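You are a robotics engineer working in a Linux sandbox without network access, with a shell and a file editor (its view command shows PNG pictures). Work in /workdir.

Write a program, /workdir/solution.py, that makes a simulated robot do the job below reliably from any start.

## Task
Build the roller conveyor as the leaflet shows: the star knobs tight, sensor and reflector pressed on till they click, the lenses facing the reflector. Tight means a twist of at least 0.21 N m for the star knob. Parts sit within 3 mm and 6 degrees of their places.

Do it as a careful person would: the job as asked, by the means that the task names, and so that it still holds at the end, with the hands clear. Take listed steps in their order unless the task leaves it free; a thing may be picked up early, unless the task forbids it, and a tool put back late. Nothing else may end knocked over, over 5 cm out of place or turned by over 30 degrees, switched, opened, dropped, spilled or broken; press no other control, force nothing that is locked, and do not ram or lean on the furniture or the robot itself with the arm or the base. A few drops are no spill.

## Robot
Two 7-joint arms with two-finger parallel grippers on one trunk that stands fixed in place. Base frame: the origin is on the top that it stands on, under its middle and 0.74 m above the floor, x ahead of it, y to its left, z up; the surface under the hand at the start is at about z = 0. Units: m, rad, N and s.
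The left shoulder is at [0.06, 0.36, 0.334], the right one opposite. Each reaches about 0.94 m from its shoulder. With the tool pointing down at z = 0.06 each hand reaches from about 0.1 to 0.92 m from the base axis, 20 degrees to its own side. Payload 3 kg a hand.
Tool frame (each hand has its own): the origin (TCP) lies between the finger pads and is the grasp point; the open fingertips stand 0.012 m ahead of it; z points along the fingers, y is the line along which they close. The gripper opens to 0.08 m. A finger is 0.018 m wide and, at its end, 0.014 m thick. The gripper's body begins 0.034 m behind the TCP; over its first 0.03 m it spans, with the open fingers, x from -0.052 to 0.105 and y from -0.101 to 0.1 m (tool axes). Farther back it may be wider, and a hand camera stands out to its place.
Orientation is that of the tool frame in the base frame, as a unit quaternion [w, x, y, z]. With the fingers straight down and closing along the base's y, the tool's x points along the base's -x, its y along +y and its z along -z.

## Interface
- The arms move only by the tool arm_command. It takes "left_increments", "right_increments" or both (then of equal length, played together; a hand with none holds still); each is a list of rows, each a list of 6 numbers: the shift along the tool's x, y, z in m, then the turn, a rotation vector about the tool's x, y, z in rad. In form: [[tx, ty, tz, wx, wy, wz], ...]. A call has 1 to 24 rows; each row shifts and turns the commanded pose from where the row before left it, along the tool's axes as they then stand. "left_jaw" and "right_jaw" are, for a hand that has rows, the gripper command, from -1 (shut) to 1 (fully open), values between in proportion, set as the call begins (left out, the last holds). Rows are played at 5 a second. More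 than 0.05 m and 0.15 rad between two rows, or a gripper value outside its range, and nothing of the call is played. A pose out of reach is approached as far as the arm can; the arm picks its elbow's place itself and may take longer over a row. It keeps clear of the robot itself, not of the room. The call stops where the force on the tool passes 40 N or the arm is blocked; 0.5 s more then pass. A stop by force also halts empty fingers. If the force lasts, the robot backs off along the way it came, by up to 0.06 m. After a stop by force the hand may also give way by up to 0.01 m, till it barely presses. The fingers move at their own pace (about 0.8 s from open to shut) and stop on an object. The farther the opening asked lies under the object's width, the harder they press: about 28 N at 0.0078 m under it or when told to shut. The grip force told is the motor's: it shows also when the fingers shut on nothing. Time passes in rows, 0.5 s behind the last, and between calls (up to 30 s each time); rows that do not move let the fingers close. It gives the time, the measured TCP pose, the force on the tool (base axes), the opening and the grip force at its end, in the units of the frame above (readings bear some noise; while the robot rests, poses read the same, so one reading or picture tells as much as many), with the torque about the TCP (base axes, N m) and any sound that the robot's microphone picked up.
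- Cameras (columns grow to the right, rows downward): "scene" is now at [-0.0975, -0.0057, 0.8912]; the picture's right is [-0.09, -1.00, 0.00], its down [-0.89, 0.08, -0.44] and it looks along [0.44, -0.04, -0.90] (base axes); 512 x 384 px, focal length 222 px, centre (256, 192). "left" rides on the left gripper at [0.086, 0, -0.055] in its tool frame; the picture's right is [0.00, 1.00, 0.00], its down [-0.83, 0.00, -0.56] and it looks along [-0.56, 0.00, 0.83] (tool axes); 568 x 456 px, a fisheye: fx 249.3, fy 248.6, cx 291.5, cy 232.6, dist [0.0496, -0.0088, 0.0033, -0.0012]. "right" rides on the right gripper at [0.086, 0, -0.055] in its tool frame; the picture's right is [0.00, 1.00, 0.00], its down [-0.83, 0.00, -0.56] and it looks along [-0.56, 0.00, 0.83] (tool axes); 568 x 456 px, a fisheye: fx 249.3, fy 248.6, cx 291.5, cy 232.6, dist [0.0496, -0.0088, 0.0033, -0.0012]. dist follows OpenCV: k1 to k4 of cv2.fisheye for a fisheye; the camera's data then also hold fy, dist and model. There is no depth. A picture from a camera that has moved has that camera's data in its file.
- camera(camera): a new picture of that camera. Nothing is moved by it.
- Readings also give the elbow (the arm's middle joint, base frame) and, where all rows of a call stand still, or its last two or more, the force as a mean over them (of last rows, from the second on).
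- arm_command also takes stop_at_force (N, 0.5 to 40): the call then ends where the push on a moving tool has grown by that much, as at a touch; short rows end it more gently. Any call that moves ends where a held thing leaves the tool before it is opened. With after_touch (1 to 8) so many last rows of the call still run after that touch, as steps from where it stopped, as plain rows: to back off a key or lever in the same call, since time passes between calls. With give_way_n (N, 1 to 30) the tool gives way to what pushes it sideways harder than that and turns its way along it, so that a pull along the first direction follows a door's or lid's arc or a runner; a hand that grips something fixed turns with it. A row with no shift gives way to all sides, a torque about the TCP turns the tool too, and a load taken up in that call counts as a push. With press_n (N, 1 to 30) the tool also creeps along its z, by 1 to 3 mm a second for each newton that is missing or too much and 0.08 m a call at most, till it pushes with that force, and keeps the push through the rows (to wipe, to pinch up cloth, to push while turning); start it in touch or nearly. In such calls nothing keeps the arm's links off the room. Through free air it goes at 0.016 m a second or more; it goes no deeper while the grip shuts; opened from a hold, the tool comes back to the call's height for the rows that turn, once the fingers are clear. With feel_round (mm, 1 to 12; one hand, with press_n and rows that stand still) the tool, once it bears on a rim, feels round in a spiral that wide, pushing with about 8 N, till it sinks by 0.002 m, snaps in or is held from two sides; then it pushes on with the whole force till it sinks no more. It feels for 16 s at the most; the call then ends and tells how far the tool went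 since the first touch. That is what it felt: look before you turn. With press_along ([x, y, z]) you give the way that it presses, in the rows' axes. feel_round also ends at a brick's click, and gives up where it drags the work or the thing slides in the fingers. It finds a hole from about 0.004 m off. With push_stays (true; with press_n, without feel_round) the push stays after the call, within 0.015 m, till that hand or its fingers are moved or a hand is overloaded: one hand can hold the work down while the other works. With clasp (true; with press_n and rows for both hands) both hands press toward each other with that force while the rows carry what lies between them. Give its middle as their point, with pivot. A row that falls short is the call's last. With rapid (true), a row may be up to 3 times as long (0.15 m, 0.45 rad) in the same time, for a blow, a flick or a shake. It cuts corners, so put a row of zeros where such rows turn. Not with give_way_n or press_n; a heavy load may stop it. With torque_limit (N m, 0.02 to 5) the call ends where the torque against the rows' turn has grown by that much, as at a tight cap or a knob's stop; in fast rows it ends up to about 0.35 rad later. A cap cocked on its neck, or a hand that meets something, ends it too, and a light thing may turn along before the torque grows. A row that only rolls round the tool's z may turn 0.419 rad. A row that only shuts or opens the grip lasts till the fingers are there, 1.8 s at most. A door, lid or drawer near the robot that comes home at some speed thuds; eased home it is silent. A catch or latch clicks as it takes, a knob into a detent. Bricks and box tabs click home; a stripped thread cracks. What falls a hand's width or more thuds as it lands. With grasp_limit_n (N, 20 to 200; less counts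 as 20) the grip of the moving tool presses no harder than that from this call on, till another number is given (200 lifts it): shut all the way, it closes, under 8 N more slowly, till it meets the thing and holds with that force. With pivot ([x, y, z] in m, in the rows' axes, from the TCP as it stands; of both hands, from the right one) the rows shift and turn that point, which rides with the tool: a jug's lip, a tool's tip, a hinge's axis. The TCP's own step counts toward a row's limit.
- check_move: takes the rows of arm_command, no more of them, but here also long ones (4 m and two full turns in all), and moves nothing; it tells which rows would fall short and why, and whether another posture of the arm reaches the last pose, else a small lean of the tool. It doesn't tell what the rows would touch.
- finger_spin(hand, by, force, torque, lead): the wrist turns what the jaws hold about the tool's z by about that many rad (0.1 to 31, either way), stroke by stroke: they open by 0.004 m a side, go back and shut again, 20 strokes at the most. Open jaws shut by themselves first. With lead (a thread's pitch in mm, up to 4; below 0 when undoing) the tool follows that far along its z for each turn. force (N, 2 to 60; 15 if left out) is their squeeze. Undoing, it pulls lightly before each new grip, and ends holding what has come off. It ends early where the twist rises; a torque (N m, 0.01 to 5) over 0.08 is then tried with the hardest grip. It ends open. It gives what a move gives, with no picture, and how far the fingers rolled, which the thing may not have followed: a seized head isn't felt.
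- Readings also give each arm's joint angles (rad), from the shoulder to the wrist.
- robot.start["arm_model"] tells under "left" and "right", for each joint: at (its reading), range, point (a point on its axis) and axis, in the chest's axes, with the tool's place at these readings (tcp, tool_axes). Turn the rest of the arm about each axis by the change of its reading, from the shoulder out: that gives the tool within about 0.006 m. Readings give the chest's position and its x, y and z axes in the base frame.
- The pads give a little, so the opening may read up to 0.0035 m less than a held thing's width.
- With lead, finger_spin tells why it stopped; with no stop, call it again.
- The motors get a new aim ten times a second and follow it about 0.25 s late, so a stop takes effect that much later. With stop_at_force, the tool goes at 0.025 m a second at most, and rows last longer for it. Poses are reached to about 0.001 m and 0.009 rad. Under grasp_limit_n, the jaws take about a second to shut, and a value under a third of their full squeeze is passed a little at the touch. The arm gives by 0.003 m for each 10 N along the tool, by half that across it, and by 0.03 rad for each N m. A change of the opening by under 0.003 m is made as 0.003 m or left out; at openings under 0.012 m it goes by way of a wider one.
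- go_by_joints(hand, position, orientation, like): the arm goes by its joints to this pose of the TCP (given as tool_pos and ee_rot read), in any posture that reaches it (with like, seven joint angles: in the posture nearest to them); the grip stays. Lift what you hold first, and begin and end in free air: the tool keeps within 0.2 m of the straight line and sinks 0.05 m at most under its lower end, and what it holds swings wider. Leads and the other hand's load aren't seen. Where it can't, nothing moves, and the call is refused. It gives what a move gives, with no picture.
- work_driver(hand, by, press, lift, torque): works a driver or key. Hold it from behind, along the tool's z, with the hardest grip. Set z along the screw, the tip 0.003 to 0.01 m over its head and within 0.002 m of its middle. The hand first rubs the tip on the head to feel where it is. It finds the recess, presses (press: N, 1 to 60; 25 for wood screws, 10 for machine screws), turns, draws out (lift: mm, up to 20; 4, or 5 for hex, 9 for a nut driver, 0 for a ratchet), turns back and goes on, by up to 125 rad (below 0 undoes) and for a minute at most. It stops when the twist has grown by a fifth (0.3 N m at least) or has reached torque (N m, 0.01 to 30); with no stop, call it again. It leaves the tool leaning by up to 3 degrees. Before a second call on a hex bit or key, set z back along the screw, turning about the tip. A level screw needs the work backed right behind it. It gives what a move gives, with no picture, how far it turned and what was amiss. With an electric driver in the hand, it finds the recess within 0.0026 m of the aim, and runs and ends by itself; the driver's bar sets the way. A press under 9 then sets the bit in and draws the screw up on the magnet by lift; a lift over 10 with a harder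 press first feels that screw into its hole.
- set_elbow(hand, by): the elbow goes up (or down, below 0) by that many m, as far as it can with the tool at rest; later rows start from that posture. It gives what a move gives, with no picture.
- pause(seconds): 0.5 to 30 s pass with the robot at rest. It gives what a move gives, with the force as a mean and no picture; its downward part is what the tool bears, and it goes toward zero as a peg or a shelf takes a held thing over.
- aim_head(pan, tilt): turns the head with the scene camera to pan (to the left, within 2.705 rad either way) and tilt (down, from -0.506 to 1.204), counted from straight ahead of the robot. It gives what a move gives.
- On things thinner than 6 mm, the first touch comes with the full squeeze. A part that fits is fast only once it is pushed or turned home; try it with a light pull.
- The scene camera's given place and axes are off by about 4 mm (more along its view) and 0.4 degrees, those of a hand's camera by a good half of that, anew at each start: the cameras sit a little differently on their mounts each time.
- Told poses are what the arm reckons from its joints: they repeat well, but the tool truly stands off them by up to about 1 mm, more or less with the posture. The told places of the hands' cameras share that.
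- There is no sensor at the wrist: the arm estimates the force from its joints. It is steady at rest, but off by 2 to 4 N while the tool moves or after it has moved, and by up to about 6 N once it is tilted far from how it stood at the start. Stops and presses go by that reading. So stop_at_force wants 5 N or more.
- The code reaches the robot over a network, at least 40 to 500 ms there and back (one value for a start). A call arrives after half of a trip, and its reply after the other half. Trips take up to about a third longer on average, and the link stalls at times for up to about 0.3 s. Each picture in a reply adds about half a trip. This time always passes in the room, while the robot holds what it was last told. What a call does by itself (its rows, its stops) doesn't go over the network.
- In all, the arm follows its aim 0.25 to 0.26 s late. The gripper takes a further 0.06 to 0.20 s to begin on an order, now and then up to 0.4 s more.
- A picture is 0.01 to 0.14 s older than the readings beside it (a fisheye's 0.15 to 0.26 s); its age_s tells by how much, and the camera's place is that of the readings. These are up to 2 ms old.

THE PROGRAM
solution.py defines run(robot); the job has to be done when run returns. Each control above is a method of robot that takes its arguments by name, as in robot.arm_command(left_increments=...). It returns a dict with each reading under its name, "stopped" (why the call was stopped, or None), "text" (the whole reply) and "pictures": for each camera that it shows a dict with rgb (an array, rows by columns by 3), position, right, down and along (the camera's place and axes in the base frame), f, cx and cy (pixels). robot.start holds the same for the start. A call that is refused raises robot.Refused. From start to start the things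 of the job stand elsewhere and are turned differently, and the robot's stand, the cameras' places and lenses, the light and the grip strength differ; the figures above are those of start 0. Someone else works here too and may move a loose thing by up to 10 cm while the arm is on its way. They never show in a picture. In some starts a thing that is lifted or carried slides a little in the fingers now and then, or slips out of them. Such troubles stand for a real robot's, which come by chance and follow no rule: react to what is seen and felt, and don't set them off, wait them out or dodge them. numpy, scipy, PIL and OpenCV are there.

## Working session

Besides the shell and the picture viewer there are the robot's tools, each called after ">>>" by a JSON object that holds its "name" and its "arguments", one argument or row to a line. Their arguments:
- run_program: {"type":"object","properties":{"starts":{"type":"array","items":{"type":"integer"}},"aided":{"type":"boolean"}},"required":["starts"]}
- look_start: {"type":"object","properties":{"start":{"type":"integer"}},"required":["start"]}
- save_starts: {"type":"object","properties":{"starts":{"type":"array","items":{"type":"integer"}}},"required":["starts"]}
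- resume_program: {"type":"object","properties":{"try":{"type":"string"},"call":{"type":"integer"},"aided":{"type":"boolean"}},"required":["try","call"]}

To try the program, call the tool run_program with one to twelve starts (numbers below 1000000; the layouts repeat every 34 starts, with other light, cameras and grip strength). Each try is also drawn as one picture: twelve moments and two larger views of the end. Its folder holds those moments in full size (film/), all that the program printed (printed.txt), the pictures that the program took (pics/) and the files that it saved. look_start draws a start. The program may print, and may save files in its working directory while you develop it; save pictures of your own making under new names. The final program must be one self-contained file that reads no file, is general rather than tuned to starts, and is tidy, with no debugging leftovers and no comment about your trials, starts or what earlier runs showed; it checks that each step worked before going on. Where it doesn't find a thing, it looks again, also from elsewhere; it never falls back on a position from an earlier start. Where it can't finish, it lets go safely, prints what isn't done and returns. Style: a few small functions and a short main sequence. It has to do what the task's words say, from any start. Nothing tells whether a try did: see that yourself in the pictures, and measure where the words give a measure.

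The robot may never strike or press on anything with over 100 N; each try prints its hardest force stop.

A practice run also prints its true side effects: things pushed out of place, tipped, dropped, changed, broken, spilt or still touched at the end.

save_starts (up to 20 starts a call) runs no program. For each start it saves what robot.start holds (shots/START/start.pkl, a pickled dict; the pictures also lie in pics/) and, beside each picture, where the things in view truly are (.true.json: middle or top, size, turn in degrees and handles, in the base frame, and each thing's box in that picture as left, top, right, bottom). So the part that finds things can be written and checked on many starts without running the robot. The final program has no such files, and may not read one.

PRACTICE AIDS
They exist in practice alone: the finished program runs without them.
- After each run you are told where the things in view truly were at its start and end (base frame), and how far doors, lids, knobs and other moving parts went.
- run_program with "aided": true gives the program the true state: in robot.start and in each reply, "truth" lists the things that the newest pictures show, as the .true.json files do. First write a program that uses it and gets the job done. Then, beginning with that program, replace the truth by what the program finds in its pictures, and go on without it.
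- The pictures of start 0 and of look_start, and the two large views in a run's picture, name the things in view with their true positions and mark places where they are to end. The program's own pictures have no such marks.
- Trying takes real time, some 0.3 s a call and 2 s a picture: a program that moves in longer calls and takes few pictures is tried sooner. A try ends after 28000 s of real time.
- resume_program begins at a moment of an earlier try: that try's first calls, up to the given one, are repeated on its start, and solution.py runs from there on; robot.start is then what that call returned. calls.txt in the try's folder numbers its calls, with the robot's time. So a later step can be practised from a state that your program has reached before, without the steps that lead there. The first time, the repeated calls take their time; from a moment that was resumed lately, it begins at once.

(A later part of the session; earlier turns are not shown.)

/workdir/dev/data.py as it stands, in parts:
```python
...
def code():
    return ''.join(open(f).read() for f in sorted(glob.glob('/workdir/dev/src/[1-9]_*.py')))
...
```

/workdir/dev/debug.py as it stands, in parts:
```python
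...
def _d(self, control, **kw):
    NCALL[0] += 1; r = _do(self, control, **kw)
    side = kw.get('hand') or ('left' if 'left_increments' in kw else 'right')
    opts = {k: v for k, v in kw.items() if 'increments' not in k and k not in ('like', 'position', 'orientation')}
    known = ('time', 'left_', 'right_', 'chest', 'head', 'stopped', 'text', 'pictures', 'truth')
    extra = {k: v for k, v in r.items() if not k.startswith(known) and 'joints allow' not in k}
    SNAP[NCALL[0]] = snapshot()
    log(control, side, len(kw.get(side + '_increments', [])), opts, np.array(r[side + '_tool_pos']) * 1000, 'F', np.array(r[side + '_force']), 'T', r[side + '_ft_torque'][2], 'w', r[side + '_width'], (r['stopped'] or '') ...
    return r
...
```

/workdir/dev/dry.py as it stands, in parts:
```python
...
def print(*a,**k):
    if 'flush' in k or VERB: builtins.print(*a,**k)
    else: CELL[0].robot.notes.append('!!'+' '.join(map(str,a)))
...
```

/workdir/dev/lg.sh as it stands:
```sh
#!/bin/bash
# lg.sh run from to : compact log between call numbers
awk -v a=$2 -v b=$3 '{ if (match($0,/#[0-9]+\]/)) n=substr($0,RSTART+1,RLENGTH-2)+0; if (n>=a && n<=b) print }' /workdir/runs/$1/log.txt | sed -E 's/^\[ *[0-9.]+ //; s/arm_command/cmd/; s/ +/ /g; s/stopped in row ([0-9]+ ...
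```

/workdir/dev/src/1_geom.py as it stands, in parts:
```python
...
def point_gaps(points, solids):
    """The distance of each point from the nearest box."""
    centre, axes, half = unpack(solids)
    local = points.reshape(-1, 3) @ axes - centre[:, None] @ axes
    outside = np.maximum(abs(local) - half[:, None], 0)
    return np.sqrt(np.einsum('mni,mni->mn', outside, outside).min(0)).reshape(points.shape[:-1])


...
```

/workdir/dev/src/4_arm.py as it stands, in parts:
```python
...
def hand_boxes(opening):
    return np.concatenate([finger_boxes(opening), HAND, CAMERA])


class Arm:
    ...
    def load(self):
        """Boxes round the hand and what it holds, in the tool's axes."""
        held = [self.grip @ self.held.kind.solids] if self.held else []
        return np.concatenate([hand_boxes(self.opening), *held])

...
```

>>> {"name": "run_program", "arguments": {
  "starts": [7,27,31,30,10,23],
  "aided": true
}}

```text
start 7: the program ran to its end; ended at 1580 s after 814 calls; force stops 3, the hardest at 40 N; side effects: none; picture: runs/023_start7/film.png
truly, at the start (base frame, m): drive roller middle [0.413, 0.367, 0.02], turned -74.0 degrees; steel roller middle [0.369, 0.354, 0.02], turned -74.0 degrees; steel roller middle [0.458, 0.38, 0.02], turned -74.0 degrees; steel roller middle [0.502, 0.392, 0.02], turned -74.0 degrees; steel roller middle [0.435, -0.223, 0.02], turned -108.0 degrees; steel roller middle [0.478, -0.237, 0.02], turned -108.0 degrees; steel roller middle [0.522, -0.251, 0.02], turned -108.0 degrees; side guide middle [0.16, 0.057, 0.008], turned -73.0 degrees; side guide middle [0.25, 0.077, 0.008], turned -93.0 degrees; end stop middle [0.233, -0.234, 0.023], turned -6.0 degrees; star knob middle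 [0.243, 0.349, 0.012], turned -98.0 degrees; star knob middle [0.31, -0.165, 0.012], turned -102.0 degrees; star knob middle [0.367, 0.149, 0.012], turned -92.0 degrees; star knob middle [0.176, -0.203, 0.012], turned -120.0 degrees; light sensor middle [0.284, -0.31, 0.018], turned -111.0 degrees; reflector middle [0.275, 0.283, 0.018], turned -53.0 degrees
truly, at the end (base frame, m): drive roller middle [0.407, 0.213, 0.052], turned -180.0 degrees; steel roller middle [0.408, -0.075, 0.052], turned 0.0 degrees; steel roller middle [0.408, 0.165, 0.052], turned -180.0 degrees; steel roller middle [0.408, 0.117, 0.052], turned -180.0 degrees; steel roller middle [0.408, 0.022, 0.052], turned -180.0 degrees; steel roller middle [0.408, -0.027, 0.052], turned -180.0 degrees; steel roller middle [0.407, 0.069, 0.052], turned -180.0 degrees; side guide middle [0.332, 0.069, 0.068], turned 90.0 degrees; side guide middle [0.483, 0.07, 0.068], turned 90.0 degrees; end stop middle [0.408, -0.135, 0.059], turned 90.0 degrees; star knob middle [0.483, -0.051, 0.088], turned 103.0 degrees; star knob middle [0.331, -0.051, 0.087], turned -156.0 degrees; star knob middle [0.483, 0.189, 0.087], turned 82.0 degrees; star knob middle [0.331, 0.189, 0.088], turned 48.0 degrees; light sensor middle [0.483, -0.103, 0.078], turned -90.0 degrees; reflector middle [0.331, -0.103, 0.078], turned -90.0 degrees
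steel roller 4: the left hand was held up: stopped in row 1 (left hand): the arm was blocked (arm near the robot's body); the commanded pose is now the measured one
steel roller 6: the left hand was held up: stopped in row 1 (left hand): the arm was blocked (arm near the robot's body); the commanded pose is now the measured one
star knob 4: the star knob is no longer where it was
light sensor: the left hand was held up: stopped (left hand): the force on the tool passed its limit at 40 N (the readings are from after the stop); the commanded pose is now the measured one

start 27: the program ran to its end; ended at 1434 s after 787 calls; force stops 0; side effects: none; picture: runs/023_start27/film.png
truly, at the start (base frame, m): drive roller middle [0.513, 0.295, 0.02], turned -96.0 degrees; steel roller middle [0.468, 0.3, 0.02], turned -96.0 degrees; steel roller middle [0.559, 0.29, 0.02], turned -96.0 degrees; steel roller middle [0.605, 0.285, 0.02], turned -96.0 degrees; steel roller middle [0.423, -0.402, 0.02], turned -91.0 degrees; steel roller middle [0.469, -0.402, 0.02], turned -91.0 degrees; steel roller middle [0.515, -0.403, 0.02], turned -91.0 degrees; side guide middle [0.204, -0.008, 0.008], turned -92.0 degrees; side guide middle [0.264, -0.057, 0.008], turned -89.0 degrees; end stop middle [0.228, -0.376, 0.023], turned 4.0 degrees; star knob middle [0.384, 0.251, 0.012], turned -112.0 degrees; star knob middle [0.358, -0.302, 0.012], turned -69.0 degrees; star knob middle [0.365, 0.155, 0.012], turned -113.0 degrees; star knob middle [0.203, -0.245, 0.012], turned -72.0 degrees; reflector middle [0.159, 0.172, 0.018], turned -98.0 degrees; leaflet middle [0.65, -0.084, 0.133], turned -96.0 degrees
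truly, at the end (base frame, m): drive roller middle [0.407, 0.113, 0.052], turned 180.0 degrees; steel roller middle [0.407, 0.065, 0.052], turned 0.0 degrees; steel roller middle [0.408, -0.031, 0.052], turned 0.0 degrees; steel roller middle [0.408, 0.017, 0.052], turned -180.0 degrees; steel roller middle [0.408, -0.079, 0.052], turned -180.0 degrees; steel roller middle [0.407, -0.127, 0.052], turned 0.0 degrees; steel roller middle [0.408, -0.175, 0.052], turned 0.0 degrees; side guide middle [0.483, -0.03, 0.068], turned 90.0 degrees; side guide middle [0.332, -0.032, 0.068], turned 90.0 degrees; end stop middle [0.228, -0.377, 0.023], turned 5.0 degrees; star knob middle [0.483, 0.089, 0.087], turned -91.0 degrees; star knob middle [0.331, 0.089, 0.088], turned 40.0 degrees; star knob middle [0.331, -0.151, 0.087], turned -52.0 degrees; star knob middle [0.483, -0.151, 0.088], turned 86.0 degrees; reflector middle [0.159, 0.172, 0.018], turned -98.0 degrees; leaflet middle [0.65, -0.084, 0.133], turned -96.0 degrees
near side guide: the right hand was held up: stopped in row 4 (right hand): the held thing left the tool; the commanded pose is now the measured one
light sensor: the right hand was held up: stopped in row 2 (right hand): the force on the tool changed by as much as was asked; the commanded pose now lies on the row's line, as far along as the tool got
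light sensor: the right hand was held up: stopped in row 2 (right hand): the force on the tool changed by as much as was asked; the commanded pose now lies on the row's line, as far along as the tool got
light sensor: the right hand was held up: stopped in row 2 (right hand): the force on the tool changed by as much as was asked; the commanded pose now lies on the row's line, as far along as the tool got
light sensor: the right hand was held up: stopped in row 2 (right hand): the force on the tool changed by as much as was asked; the commanded pose now lies on the row's line, as far along as the tool got
Stopped: gave up on the light sensor. Not done: light sensor, reflector, end stop.

start 31: the program ran to its end; ended at 1467 s after 794 calls; force stops 1, the hardest at 48 N; side effects: none; picture: runs/023_start31/film.png
truly, at the start (base frame, m): drive roller middle [0.404, 0.376, 0.02], turned -80.0 degrees; steel roller middle [0.358, 0.368, 0.02], turned -80.0 degrees; steel roller middle [0.449, 0.384, 0.02], turned -80.0 degrees; steel roller middle [0.494, 0.391, 0.02], turned -80.0 degrees; steel roller middle [0.5, -0.275, 0.02], turned -105.0 degrees; steel roller middle [0.544, -0.287, 0.02], turned -105.0 degrees; steel roller middle [0.589, -0.298, 0.02], turned -105.0 degrees; side guide middle [0.19, -0.02, 0.008], turned -92.0 degrees; side guide middle [0.282, 0.017, 0.008], turned -94.0 degrees; end stop middle [0.237, -0.27, 0.023], turned 9.0 degrees; star knob middle [0.169, 0.306, 0.012], turned -128.0 degrees; star knob middle [0.29, -0.175, 0.012], turned -77.0 degrees; star knob middle [0.241, 0.286, 0.012], turned -57.0 degrees; star knob middle [0.299, -0.272, 0.012], turned -103.0 degrees; light sensor middle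 [0.341, -0.197, 0.018], turned -100.0 degrees; reflector middle [0.262, 0.399, 0.018], turned -57.0 degrees
truly, at the end (base frame, m): drive roller middle [0.408, 0.213, 0.052], turned 0.0 degrees; steel roller middle [0.407, 0.165, 0.052], turned 180.0 degrees; steel roller middle [0.408, 0.069, 0.052], turned 0.0 degrees; steel roller middle [0.407, 0.117, 0.052], turned 0.0 degrees; steel roller middle [0.408, -0.027, 0.052], turned 0.0 degrees; steel roller middle [0.407, -0.075, 0.052], turned 0.0 degrees; steel roller middle [0.407, 0.021, 0.052], turned 180.0 degrees; side guide middle [0.483, 0.069, 0.068], turned 90.0 degrees; side guide middle [0.33, 0.068, 0.068], turned -90.0 degrees; end stop middle [0.406, -0.135, 0.059], turned 90.0 degrees; star knob middle [0.331, -0.051, 0.087], turned -155.0 degrees; star knob middle [0.483, 0.189, 0.087], turned 25.0 degrees; star knob middle [0.483, -0.051, 0.088], turned -81.0 degrees; light sensor middle [0.483, -0.103, 0.078], turned -90.0 degrees; reflector middle [0.331, -0.103, 0.078], turned 90.0 degrees; leaflet middle [0.668, 0.05, 0.133], turned -88.0 degrees
reflector: the left hand was held up: stopped (left hand): the force on the tool passed its limit at 48 N (the readings are from after the stop); the commanded pose is now the measured one

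start 30: the program ran to its end; ended at 1720 s after 982 calls; force stops 0; side effects: none; picture: runs/023_start30/film.png
truly, at the start (base frame, m): drive roller middle [0.417, 0.4, 0.02], turned -73.0 degrees; steel roller middle [0.373, 0.387, 0.02], turned -73.0 degrees; steel roller middle [0.461, 0.414, 0.02], turned -73.0 degrees; steel roller middle [0.505, 0.427, 0.02], turned -73.0 degrees; steel roller middle [0.419, -0.265, 0.02], turned -91.0 degrees; steel roller middle [0.465, -0.266, 0.02], turned -91.0 degrees; steel roller middle [0.511, -0.267, 0.02], turned -91.0 degrees; side guide middle [0.211, 0.15, 0.008], turned -86.0 degrees; side guide middle [0.274, 0.035, 0.008], turned -92.0 degrees; end stop middle [0.17, -0.189, 0.023], turned 1.0 degrees; star knob middle [0.157, 0.292, 0.012], turned -108.0 degrees; star knob middle [0.22, -0.103, 0.012], turned -67.0 degrees; star knob middle [0.347, 0.259, 0.012], turned -107.0 degrees; star knob middle [0.309, -0.293, 0.012], turned -61.0 degrees; light sensor middle [0.211, -0.218, 0.018], turned -97.0 degrees; reflector middle [0.223, 0.34, 0.018], turned -106.0 degrees
truly, at the end (base frame, m): drive roller middle [0.408, 0.213, 0.052], turned 0.0 degrees; steel roller middle [0.407, 0.165, 0.052], turned 0.0 degrees; steel roller middle [0.407, 0.117, 0.052], turned -180.0 degrees; steel roller middle [0.407, 0.069, 0.052], turned -180.0 degrees; steel roller middle [0.407, -0.027, 0.052], turned 0.0 degrees; steel roller middle [0.408, -0.075, 0.052], turned 0.0 degrees; steel roller middle [0.408, 0.021, 0.052], turned 180.0 degrees; side guide middle [0.483, 0.069, 0.068], turned 90.0 degrees; side guide middle [0.33, 0.069, 0.068], turned -90.0 degrees; end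 stop middle [0.17, -0.189, 0.023], turned 1.0 degrees; star knob middle [0.157, 0.292, 0.012], turned -108.0 degrees; star knob middle [0.483, 0.189, 0.087], turned -101.0 degrees; star knob middle [0.483, -0.051, 0.088], turned 45.0 degrees; star knob middle [0.331, 0.189, 0.088], turned -20.0 degrees; light sensor middle [0.211, -0.218, 0.018], turned -97.0 degrees; reflector middle [0.223, 0.34, 0.018], turned -106.0 degrees
far side guide: the side guide is no longer where it was
star knob 3: the left hand was held up: stopped in row 2 (left hand): the force on the tool changed by as much as was asked; the commanded pose now lies on the row's line, as far along as the tool got
star knob 4: no arm finds a way to the star knob
star knob 4: no arm finds a way to the star knob
star knob 4: no arm finds a way to the star knob
star knob 4: no arm finds a way to the star knob
Stopped: gave up on the star knob 4. Not done: star knob 4, light sensor, reflector, end stop.

start 10: the program ran to its end; ended at 1203 s after 726 calls; force stops 0; side effects: none; picture: runs/023_start10/film.png
truly, at the start (base frame, m): drive roller middle [0.466, 0.386, 0.02], turned -89.0 degrees; steel roller middle [0.42, 0.385, 0.02], turned -89.0 degrees; steel roller middle [0.512, 0.386, 0.02], turned -89.0 degrees; steel roller middle [0.558, 0.387, 0.02], turned -89.0 degrees; steel roller middle [0.378, -0.295, 0.02], turned -84.0 degrees; steel roller middle [0.423, -0.29, 0.02], turned -84.0 degrees; steel roller middle [0.469, -0.285, 0.02], turned -84.0 degrees; side guide middle [0.221, -0.003, 0.008], turned -91.0 degrees; side guide middle [0.283, 0.071, 0.008], turned -96.0 degrees; end stop middle [0.131, -0.13, 0.023], turned 15.0 degrees; star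 knob middle [0.187, 0.291, 0.012], turned -117.0 degrees; star knob middle [0.38, -0.165, 0.012], turned -108.0 degrees; star knob middle [0.363, 0.281, 0.012], turned -102.0 degrees; star knob middle [0.217, -0.202, 0.012], turned -67.0 degrees; light sensor middle [0.288, -0.284, 0.018], turned -113.0 degrees; reflector middle [0.252, 0.439, 0.018], turned -82.0 degrees
truly, at the end (base frame, m): drive roller middle [0.407, 0.213, 0.052], turned 0.0 degrees; steel roller middle [0.407, 0.165, 0.052], turned 0.0 degrees; steel roller middle [0.408, 0.117, 0.052], turned 0.0 degrees; steel roller middle [0.408, 0.069, 0.052], turned -180.0 degrees; steel roller middle [0.408, -0.075, 0.052], turned -180.0 degrees; steel roller middle [0.408, -0.027, 0.052], turned 180.0 degrees; steel roller middle [0.408, 0.021, 0.052], turned -180.0 degrees; side guide middle [0.483, 0.069, 0.068], turned -90.0 degrees; side guide middle [0.331, 0.07, 0.068], turned -90.0 degrees; end stop middle [0.131, -0.13, 0.023], turned 15.0 degrees; star knob middle [0.331, -0.051, 0.087], turned -154.0 degrees; star knob middle [0.483, -0.051, 0.088], turned 38.0 degrees; star knob middle [0.483, 0.189, 0.087], turned -34.0 degrees; light sensor middle [0.483, -0.103, 0.078], turned -90.0 degrees; leaflet middle [0.636, 0.066, 0.133], turned -93.0 degrees; roller holder middle [0.423, -0.29, 0.011], turned -84.0 degrees
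star knob 2: the star knob is no longer where it was
light sensor: the left hand was held up: it fell short
light sensor: no hand gets at the light sensor
light sensor: the light sensor is no longer where it was
light sensor: the light sensor is no longer where it was
Stopped: gave up on the light sensor. Not done: light sensor, reflector, end stop.

start 23: the program ran to its end; ended at 1192 s after 702 calls; force stops 0; side effects: none; picture: runs/023_start23/film.png
truly, at the start (base frame, m): drive roller middle [0.426, 0.396, 0.02], turned -93.0 degrees; steel roller middle [0.38, 0.399, 0.02], turned -93.0 degrees; steel roller middle [0.472, 0.394, 0.02], turned -93.0 degrees; steel roller middle [0.518, 0.391, 0.02], turned -93.0 degrees; steel roller middle [0.378, -0.308, 0.02], turned -60.0 degrees; steel roller middle [0.418, -0.285, 0.02], turned -60.0 degrees; steel roller middle [0.458, -0.262, 0.02], turned -60.0 degrees; side guide middle [0.199, 0.096, 0.008], turned -89.0 degrees; side guide middle [0.258, 0.069, 0.008], turned -83.0 degrees; end stop middle [0.229, -0.196, 0.023], turned -17.0 degrees; star knob middle [0.29, 0.336, 0.012], turned -95.0 degrees; star knob middle [0.406, -0.039, 0.012], turned -108.0 degrees; star knob middle [0.336, 0.259, 0.012], turned -117.0 degrees; star knob middle [0.29, -0.238, 0.012], turned -100.0 degrees; light sensor middle [0.181, -0.298, 0.018], turned -84.0 degrees; reflector middle [0.307, 0.455, 0.018], turned -79.0 degrees
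truly, at the end (base frame, m): steel roller middle [0.407, 0.117, 0.052], turned 0.0 degrees; steel roller middle [0.407, 0.069, 0.052], turned -180.0 degrees; steel roller middle [0.408, -0.075, 0.052], turned 0.0 degrees; steel roller middle [0.407, -0.027, 0.052], turned 0.0 degrees; steel roller middle [0.408, 0.021, 0.052], turned -180.0 degrees; side guide middle [0.483, 0.068, 0.068], turned -90.0 degrees; end stop middle [0.229, -0.196, 0.023], turned -17.0 degrees; star knob middle [0.483, 0.189, 0.087], turned 3.0 degrees; star knob middle [0.483, -0.051, 0.088], turned -70.0 degrees; light sensor middle [0.483, -0.103, 0.078], turned -90.0 degrees; leaflet middle [0.666, 0.019, 0.133], turned -87.0 degrees; roller holder middle [0.418, -0.285, 0.011], turned -60.0 degrees
star knob 4: the left hand was held up: stopped in row 2 (left hand): the force on the tool changed by as much as was asked; the commanded pose now lies on the row's line, as far along as the tool got
light sensor: the left hand was held up: it fell short
light sensor: no hand gets at the light sensor
light sensor: the light sensor is no longer where it was
light sensor: the light sensor is no longer where it was
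Stopped: gave up on the light sensor. Not done: light sensor, reflector, end stop.
```

```bash
cd /workdir
for s in 7 27 31 30 10 23; do echo "== $s $(grep -E 'PRINT' runs/023_start$s/log.txt | sed -E 's/.*#([0-9]+)\] PRINT (.{0,16}).*/\1:\2/' | tr '\n' ' ')"; grep TWIST runs/023_start$s/log.txt | cut -c15-; done; n=$(grep "PRINT light" runs/023_start10/log.txt | head -1| grep -oE '#[0-9]+' | tr -d '#'); dev/lg.sh 023_start10 $((n-8)) $n 170 | sed -E 's/press_along: \[[^]]*\]//'
```

```text
== 7 157:steel roller 4:  228:steel roller 6:  553:star knob 4: the 656:light sensor: th 
TWIST [ 0.1  -0.39 -0.41 -0.17 -0.31 -0.31 -0.05 -0.1  -0.08 -0.19 -0.17 -0.08 -0.1  -0.11]
TWIST [ 0.26 -0.21  0.1  -0.07 -0.23 -0.21 -0.12  0.04  0.12  0.04 -0.03  0.1   0.07  0.07]
== 27 218:near side guide: 622:light sensor: th 662:light sensor: th 701:light sensor: th 740:light sensor: th 742:Stopped: gave up 
TWIST [ 0.09  0.11  0.    0.   -0.03 -0.04 -0.02  0.25  0.11  0.06  0.21  0.13  0.05  0.03]
TWIST [ 0.   -0.33 -0.29 -0.01 -0.17  0.02 -0.18 -0.13  0.02 -0.01 -0.11 -0.13 -0.04 -0.19]
== 31 647:reflector: the l 
TWIST [ 0.17  0.04  0.15 -0.11  0.    0.29  0.01  0.16  0.12  0.1   0.08  0.12  0.08  0.04]
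TWIST [ 0.08 -0.2  -0.25 -0.19 -0.14 -0.32 -0.16  0.    0.11  0.19  0.2   0.15  0.1   0.1 ]
== 30 187:far side guide:  406:star knob 3: the 600:star knob 4: no  725:star knob 4: no  833:star knob 4: no  939:star knob 4: no  941:Stopped: gave up 
TWIST [ 0.03 -0.18  0.07 -0.1   0.11 -0.1  -0.12 -0.09  0.11  0.17  0.3   0.05  0.1   0.07]
TWIST [ 0.2   0.16 -0.09  0.14 -0.02 -0.05 -0.12  0.16  0.12  0.38  0.26  0.29  0.14  0.07]
== 10 297:star knob 2: the 599:light sensor: th 622:light sensor: no 650:light sensor: th 679:light sensor: th 681:Stopped: gave up 
TWIST [ 0.07 -0.3  -0.25 -0.31 -0.31 -0.35 -0.24 -0.19  0.02 -0.12 -0.04 -0.09 -0.08 -0.08]
TWIST [-0.11 -0.56 -0.69 -0.62 -0.58 -0.4  -0.55 -0.25 -0.19 -0.23 -0.19 -0.28 -0.25 -0.24]
== 23 453:star knob 4: the 574:light sensor: th 601:light sensor: no 630:light sensor: th 653:light sensor: th 655:Stopped: gave up 
TWIST [ 0.11 -0.14 -0.28 -0.39 -0.02 -0.28 -0.03 -0.02 -0.1   0.01  0.05  0.01  0.    0.02]
TWIST [ 0.17 -0.1  -0.18 -0.09  0.11 -0.06 -0.01 -0.06  0.14  0.11  0.    0.02 -0.01 -0.13]
#591] look left 104
#591] fit light sensor [104] [ 0.01 -0.02 -0. ][-0. 0. -0.06] 0.70 ERR [ 0.9 -0. -0.3] yaw 0.5 tilt 0.1/0
#591] fit light sensor [104] [-0.37 -0.01 -0.09][-0.24 -2.98 -0.06] 0.75 ERR [ 0.5 0. -0.4] yaw 0.5 tilt 2.9/0
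#591] fit frame [104] [ 0.75 0.19 -0.27][ 0.08 0.06 -0.01] 0.59 
#592] cmd left 2 {saf: 10} [ 482. -104.1 108.7] F [ 1.3 -0.4 -1.4] T -0.31 w 0.0194 
#593] look left 105
#593] fit light sensor [105] [-0.23 -0.02 -0. ][-0. 0. -0.02] 0.64 ERR [-0.1 0.3 -0.3] yaw 0.1 tilt 0.1/1
#593] fit light sensor [105] [-0.34 -0.02 0.32][-0.19 -1.77 0.03] 0.72 ERR [-0.2 0.3 0. ] yaw 0.1 tilt 1.7/1
#593] fit frame [105] [ 0.21 -0.15 -0.3 ][0.05 0.02 0.01] 0.65 
#594] cmd left 9 {saf: 8} [ 482. -104.9 106.6] F [ 0.7 0.5 -0.4] T -0.19 w 0.0194 STOP6 touch 
#595] cmd left 2 {press_n: 8, , feel_round: 2.5} [ 480.6 -104.4 97. ] F [ 0.9 -0.2 -0.2] T 0.0
#596] cmd left 10 {press_n: 15, } [ 481.1 -104.5 96.6] F [-4.5 6. 15.9] T -0.04 w 0.0194 
#597] cmd left 10 {press_n: 24, } [ 481.5 -104.1 95.2] F [-5.9 9.9 24.4] T -0.03 w 0.0194 {he
#598] cmd left 1 {left_jaw: -0.19999999999999996} [ 481.5 -103.9 95.1] F [ 0.7 0.2 -1.4] T -0.1 w 0.0324 
#599] cmd left 3  [ 481. -104.7 133.5] F [ 0.2 -0.2 -2.1] T -0.17 w 0.0324 
#599] PRINT light sensor: the left hand was held up: it fell short
```

```bash
cd /workdir && f(){ dev/lg.sh 023_start$1 $2 $3 ${4:-150} | grep -v "fit\|look" | sed -E 's/press_along: \[[^]]*\]//'; }; f 7 150 159; echo; f 7 650 658; echo; f 31 641 649; echo; f 27 614 623
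```

```text
#150] go_by_joints right 0 {hand: right} [ 361.5 -719.7 380.2] F [ 1.6 -0.3 1. ] T 0.18 w 0.0312 {stops so far: 1, the hardest at 40 N}
#152] cmd right 2  [ 359.9 -720.4 379.9] F [2. 0. 0.2] T 0.11 w 0.0312 {stops so far: 1, the hardest at 40 N}
#153] go_by_joints left 0 {hand: left} [373.5 247. 130.5] F [-1.3 -0.9 -2. ] T -0.12 w 0.0312 {stops so far: 1, the hardest at 40 N}
#155] cmd left 4  [369.4 353.8 85.8] F [ 0.1 -0.5 -1.5] T -0.04 w 0.0312 {stops so far: 1, the hardest at 40 N}
#157] cmd left 2  [368.8 352.8 76.8] F [-1.7 0.3 -0.1] T -0.12 w 0.0312 STOP1 the arm was blocked (arm near the robots body) {stops so far: 2, the har
#157] PRINT steel roller 4: the left hand was held up: STOP1 the arm was blocked (arm near the robots body)
#158] cmd left 1 {left_jaw: -0.020000000000000018} [368.7 353. 76.7] F [-1.3 0.4 0.1] T -0.12 w 0.0392 {stops so far: 2, the hardest at 40 N}
#159] cmd left 2  [368.7 352.6 150. ] F [ 0.2 -0.6 -2.1] T 0.0 w 0.0392 {stops so far: 2, the hardest at 40 N}

#650] cmd left 1 {left_jaw: -0.09999999999999987} [331.3 -51. 98.1] F [-1. -0.1 -0.3] T -0.1 w 0.0364 {stops so far: 4, the hardest at 40 N}
#651] cmd left 3  [331.2 -50.9 148. ] F [-2.4 -0.5 0.2] T -0.17 w 0.0364 {stops so far: 4, the hardest at 40 N}
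#652] STEP light sensor
#654] cmd left 22  [ 291.9 -286.5 72.2] F [-2.1 -0.4 -0.4] T -0.01 w 0.0364 {stops so far: 4, the hardest at 40 N}
#656] go_by_joints left 0 {hand: left} [448.3 -80.2 105.9] F [-3.4 -8.5 -5.1] T -0.35 w 0.0328 stopped (left hand): the force on the tool passed its l
#656] PRINT light sensor: the left hand was held up: stopped (left hand): the force on the tool passed its limit at 40 N (the readings are from after 
#657] cmd left 1 {left_jaw: 0.020000000000000018} [444.9 -82.1 106. ] F [-7.8 -2.1 -0.4] T -0.03 w 0.04 {stops so far: 5, the hardest at 40 N}
#658] cmd left 2  [449.4 -77.9 149.8] F [-1.4 1.4 -2.1] T -0.3 w 0.041 {stops so far: 5, the hardest at 40 N}

#642] cmd left 2  [360.1 720. 379.8] F [-0.2 0.3 0.9] T 0.03 w 0.0365 
#643] go_by_joints left 0 {hand: left} [312.3 382.4 130.1] F [ 0.4 0.7 -0.4] T -0.03 w 0.0365 
#645] cmd left 3  [311.6 382.9 73.4] F [-0.5 -0.5 1.3] T -0.08 w 0.0365 
#647] go_by_joints left 0 {hand: left} [440.8 250.2 58.4] F [-0.1 2.8 0.1] T -0.05 w 0.031 stopped (left hand): the force on the tool passed its limit
#647] PRINT reflector: the left hand was held up: stopped (left hand): the force on the tool passed its limit at 48 N (the readings are from after the
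#648] cmd left 1 {left_jaw: -0.025000000000000022} [437.9 249.8 57.5] F [-8.5 3.6 -0.5] T 0.01 w 0.0373 {stops so far: 1, the hardest at 48 N}
#649] cmd left 3  [440.7 248.9 149.9] F [-0.7 2.1 -0.5] T -0.08 w 0.0387 {stops so far: 1, the hardest at 48 N}

#615] cmd right 1 {right_jaw: -0.35} [ 285.9 -445.5 44.3] F [ 0.3 -1.6 1.8] T -0.08 w 0.0264 
#616] go_by_joints right 0 {hand: right} [ 230.4 -411.4 360. ] F [-3.1 0.4 -0.9] T -0.6 w 0.0264 
#618] cmd right 8  [ 229.8 -410.9 97.1] F [-2.8 -0.7 0. ] T -0.13 w 0.0264 
#620] cmd right 2  [ 229.7 -410.8 69.5] F [-1.7 -0.2 -1. ] T -0.25 w 0.0264 
#622] cmd right 2 {saf: 12} [ 229.8 -411.4 39.6] F [-2.4 1.1 -0.4] T -0.17 w 0.0264 STOP2 touch 
#622] PRINT light sensor: the right hand was held up: STOP2 touch; the commanded pose now lies on the rows line, as far along as the tool got
#623] cmd right 1 {right_jaw: -0.14} [ 229.8 -411.3 39.8] F [-2.2 1.7 -0.5] T -0.14 w 0.0343 
```

```bash
cd /workdir && sed -i "s/known = ('time',/known = ('stops so far', 'time',/" dev/debug.py; f(){ dev/lg.sh 023_start$1 $2 $3 ${4:-150} | grep -v "fit\|look" | sed -E 's/press_along: \[[^]]*\]//; s/\{stops so.*//'; }; grep -oE "#[0-9]+\].*stops so far': '[0-9]" runs/023_start7/log.txt | sed -E 's/\].*(.)$/ \1/' | awk '!s[$2]++' | tr '\n' ' '; echo; f 7 44 64 175; f 7 224 228
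```

```text
#49 1 #157 2 #228 3 #591 4 #656 5 
#44] cmd left 1 {left_jaw: -1.0} [496.8 43.4 370.6] F [-0.5 -0.5 0.8] T -0.02 w 0.0 
#46] cmd left 14  [363.5 151.4 95.7] F [ 0.9 0.3 -1. ] T 0.0 w 0.0 
#47] cmd left 2  [364. 150.8 40.5] F [-0.5 -1.6 -2.2] T -0.05 w 0.0 
#48] cmd left 4 {saf: 5} [363.7 151.4 35.7] F [-1.1 0.2 -0.4] T 0.05 w 0.0 STOP4 touch 
#49] cmd left 10 {press_n: 5, } [367.9 147.2 37.3] F [ 0.2 -1.8 -0.7] T 0.0 w 0.0016 STOP3 the
#50] cmd left 2  [368. 147.7 95.5] F [-0.3 1.1 1.2] T 0.04 w 0.0 
#51] cmd left 1 {left_jaw: 1.0} [368.1 147.6 95.4] F [0.3 1.5 1.2] T 0.04 w 0.08 
#52] find star knob [11] [[369.15 146.51 11.66][ 0.01 0.01 27.85]]
#53] cmd left 1 {left_jaw: -0.09999999999999987} [368.1 147.6 95.4] F [0.4 1.4 1.3] T 0.02 w 0.036 
#55] cmd left 24  [369.2 145.5 88.6] F [ 0.9 -1.8 0.6] T -0.02 w 0.036 
#56] cmd left 1  [369.1 145.6 88.8] F [ 1. -1.8 0.5] T -0.02 w 0.036 
#58] cmd left 3  [370.8 145.7 46.7] F [-1.2 -0.5 -1. ] T -0.05 w 0.036 
#60] cmd left 2 {saf: 12} [369. 145.4 27.7] F [-1.1 0.5 -0.9] T -0.04 w 0.036 
#61] cmd left 1 {left_jaw: -1.0} [369.5 145.2 28.6] F [ 0.8 -1. 1.9] T -0.06 w 0.0276 
#62] cmd left 4  [369.6 145.8 77.1] F [ 1.1 -0.6 -0.3] T -0.04 w 0.0274 
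#224] go_by_joints left 0 {hand: left} [371.4 246.8 130. ] F [-1.6 -1. -1. ] T -0.13 w 0.0312 
#226] cmd left 4  [368.8 354.1 86.9] F [-2.2 -0.6 0.3] T -0.04 w 0.0312 
#228] cmd left 2  [368.3 352.9 76.7] F [-0.5 0. 0.3] T -0.12 w 0.0312 STOP1 the arm was blocked (arm near the robots body) 
#228] PRINT steel roller 6: the left hand was held up: STOP1 the arm was blocked (arm near the robots body)
```

```bash
cd /workdir && f(){ dev/lg.sh 023_start$1 $2 $3 ${4:-150} | grep -v "look" | sed -E 's/press_along: \[[^]]*\]//; s/\{stops so.*//'; }; f 30 403 406 | grep -v PRINT; f 23 450 453| grep -v PRINT; echo; f 30 515 548 90 | grep -v fit | cut -c1-75 | head -30
```

```text
#403] fit star knob [85] [-0.03 -0.05 0. ][-0.05 -0.02 0.64] 0.76 ERR [ 0.1 0.7 -0.5] yaw -0.7 tilt 0.1/0
#404] cmd left 3  [347.4 259.4 46.8] F [ 0.3 -0.6 -0.4] T 0.22 w 0.0358 
#405] fit star knob [85] [-0. -0. 0.01][-0.05 -0.02 0.03] 0.76 ERR [ 0.1 0.7 -0.5] yaw -0.7 tilt 0.1/0
#406] cmd left 2 {saf: 12} [348. 259.7 35.4] F [ 0.4 -0.4 0. ] T -0.01 w 0.0358 STOP2 touch 
#450] fit star knob [87] [-0.06 -0.05 -0.23][-0.05 0.07 -0.5 ] 0.75 ERR [-0.5 0.4 -0.7] yaw -1.1 tilt 0.1/0
#451] cmd left 2  [336. 258.6 46.3] F [0. 1.2 0.5] T 0.16 w 0.0364 
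#452] fit star knob [87] [ 0. -0.01 -0.22][-0.06 0.06 -0.04] 0.75 ERR [-0.5 0.3 -0.7] yaw -1.1 tilt 0.1/0
#453] cmd left 2 {saf: 12} [336.3 258.6 36.9] F [ 0.1 -0.2 -0.3] T -0.03 w 0.0364 STOP2 touch 

#515] STEP star knob 4
#516] not in reach
#517] not in reach
#518] not in reach
#519] not in reach
#520] not in reach
#521] go_by_joints left 0 {hand: left} [223.9 204.4 129.6] F [ 0. -0.4 -0.5
#522] not in reach
#523] go_by_joints left 0 {hand: left} [224. 204.3 129.7] F [ 0. -0.5 -0.4]
#524] not in reach
#525] go_by_joints left 0 {hand: left} [223.9 204.3 129.7] F [-1.5 -0.5 0.2
#526] not in reach
#528] cmd left 2  [224. 204.3 129.7] F [-1.5 -0.6 0.3] T 0.2 w 0.0365 
#529] go_by_joints left 0 {hand: left} [290.4 116.2 129.3] F [-1.4 2. 0.7] 
#530] not in reach
#531] not in reach
#532] not in reach
#533] not in reach
#534] not in reach
#535] not in reach
#536] not in reach
#538] cmd left 18  [359.9 720.6 379.4] F [ 0.4 -0.7 0. ] T 0.27 w 0.0365 
#539] cmd right 1 {right_jaw: -0.09999999999999987} [ 360.4 -719.6 379.5] F
#540] go_by_joints right 0 {hand: right} [224.2 204.3 130.2] F [ 0.5 -0.5 -
#541] not in reach
#542] go_by_joints right 0 {hand: right} [224.6 204.3 279.9] F [ 0.3 1.4 -0
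#543] not in reach
#544] go_by_joints right 0 {hand: right} [380.4 0. 130.1] F [ 0.5 0.7 -0.1]
#545] not in reach
#546] go_by_joints right 0 {hand: right} [380. 0.3 280.5] F [-0.6 0.6 -2.4]
```

```bash
cd /workdir && cat > /tmp/k.py <<'EOF'
import sys; sys.path.insert(0,'/workdir/dev')
from data import *
exec(code())
import collections
rows=[]
for s,y in ((31,.36),(27,-.36)):
    R=pickle.load(open(f'runs/022_start{s}/rows.pkl','rb'))
    own='left' if y>0 else 'right'
    for x in R:
        tool=x[8]; ax=np.c_[np.full(60,.06),np.full(60,y),np.linspace(0,.3,60)]
        H=tool@hand_boxes(.04); d=[point_gaps(ax,H[i:i+1]).min() for i in range(len(H))]
        rows.append((s,x[0]==own,min(d)*1000,int(np.argmin(d)),x[2],x[5],x[7]))
for s in (31,27):
  for p in (-38,-30,-20,45,55,65):
    r=[x for x in rows if x[0]==s and x[4]==p]
    if not r: continue
    best={}
    for x in r: best[round(x[2],2)]=max(best.get(round(x[2],2),0),x[5]>0)
    print(s,p,'box',set(x[3] for x in r),'ok',sorted(round(k) for k,v in best.items() if v)[:5],'bad',sorted(round(k) for k,v in best.items() if not v)[-5:])
EOF
python3 /tmp/k.py
```

```text
31 -38 box {0, 8, 10, 4} ok [99, 101, 102, 103, 103] bad [95, 96, 97, 98, 101]
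31 -30 box {0, 8, 10, 4} ok [] bad [95, 95, 95, 95, 96]
31 -20 box {9, 10} ok [] bad [84, 85, 85, 87, 90]
31 45 box {0, 8, 4, 13} ok [] bad [88, 89, 90, 91, 93]
31 55 box {0, 8, 4, 13} ok [102, 102, 104, 105, 105] bad [96, 98, 98, 100, 102]
27 -38 box {0, 8, 10, 4} ok [96, 100, 100, 102, 103] bad [93, 96, 97, 98, 106]
27 -30 box {0, 10, 4} ok [97, 97, 98, 99, 99] bad [93, 93, 94, 94, 97]
27 -20 box {10} ok [] bad [88, 89, 89, 91, 94]
27 45 box {0, 4, 13} ok [] bad [92, 93, 93, 95, 97]
27 55 box {0, 8, 4, 13} ok [98, 101, 102, 104, 105] bad [94, 95, 96, 98, 100]
27 65 box {0, 8, 4} ok [98, 102, 102, 104, 106] bad [94, 95, 96, 99, 100]
```

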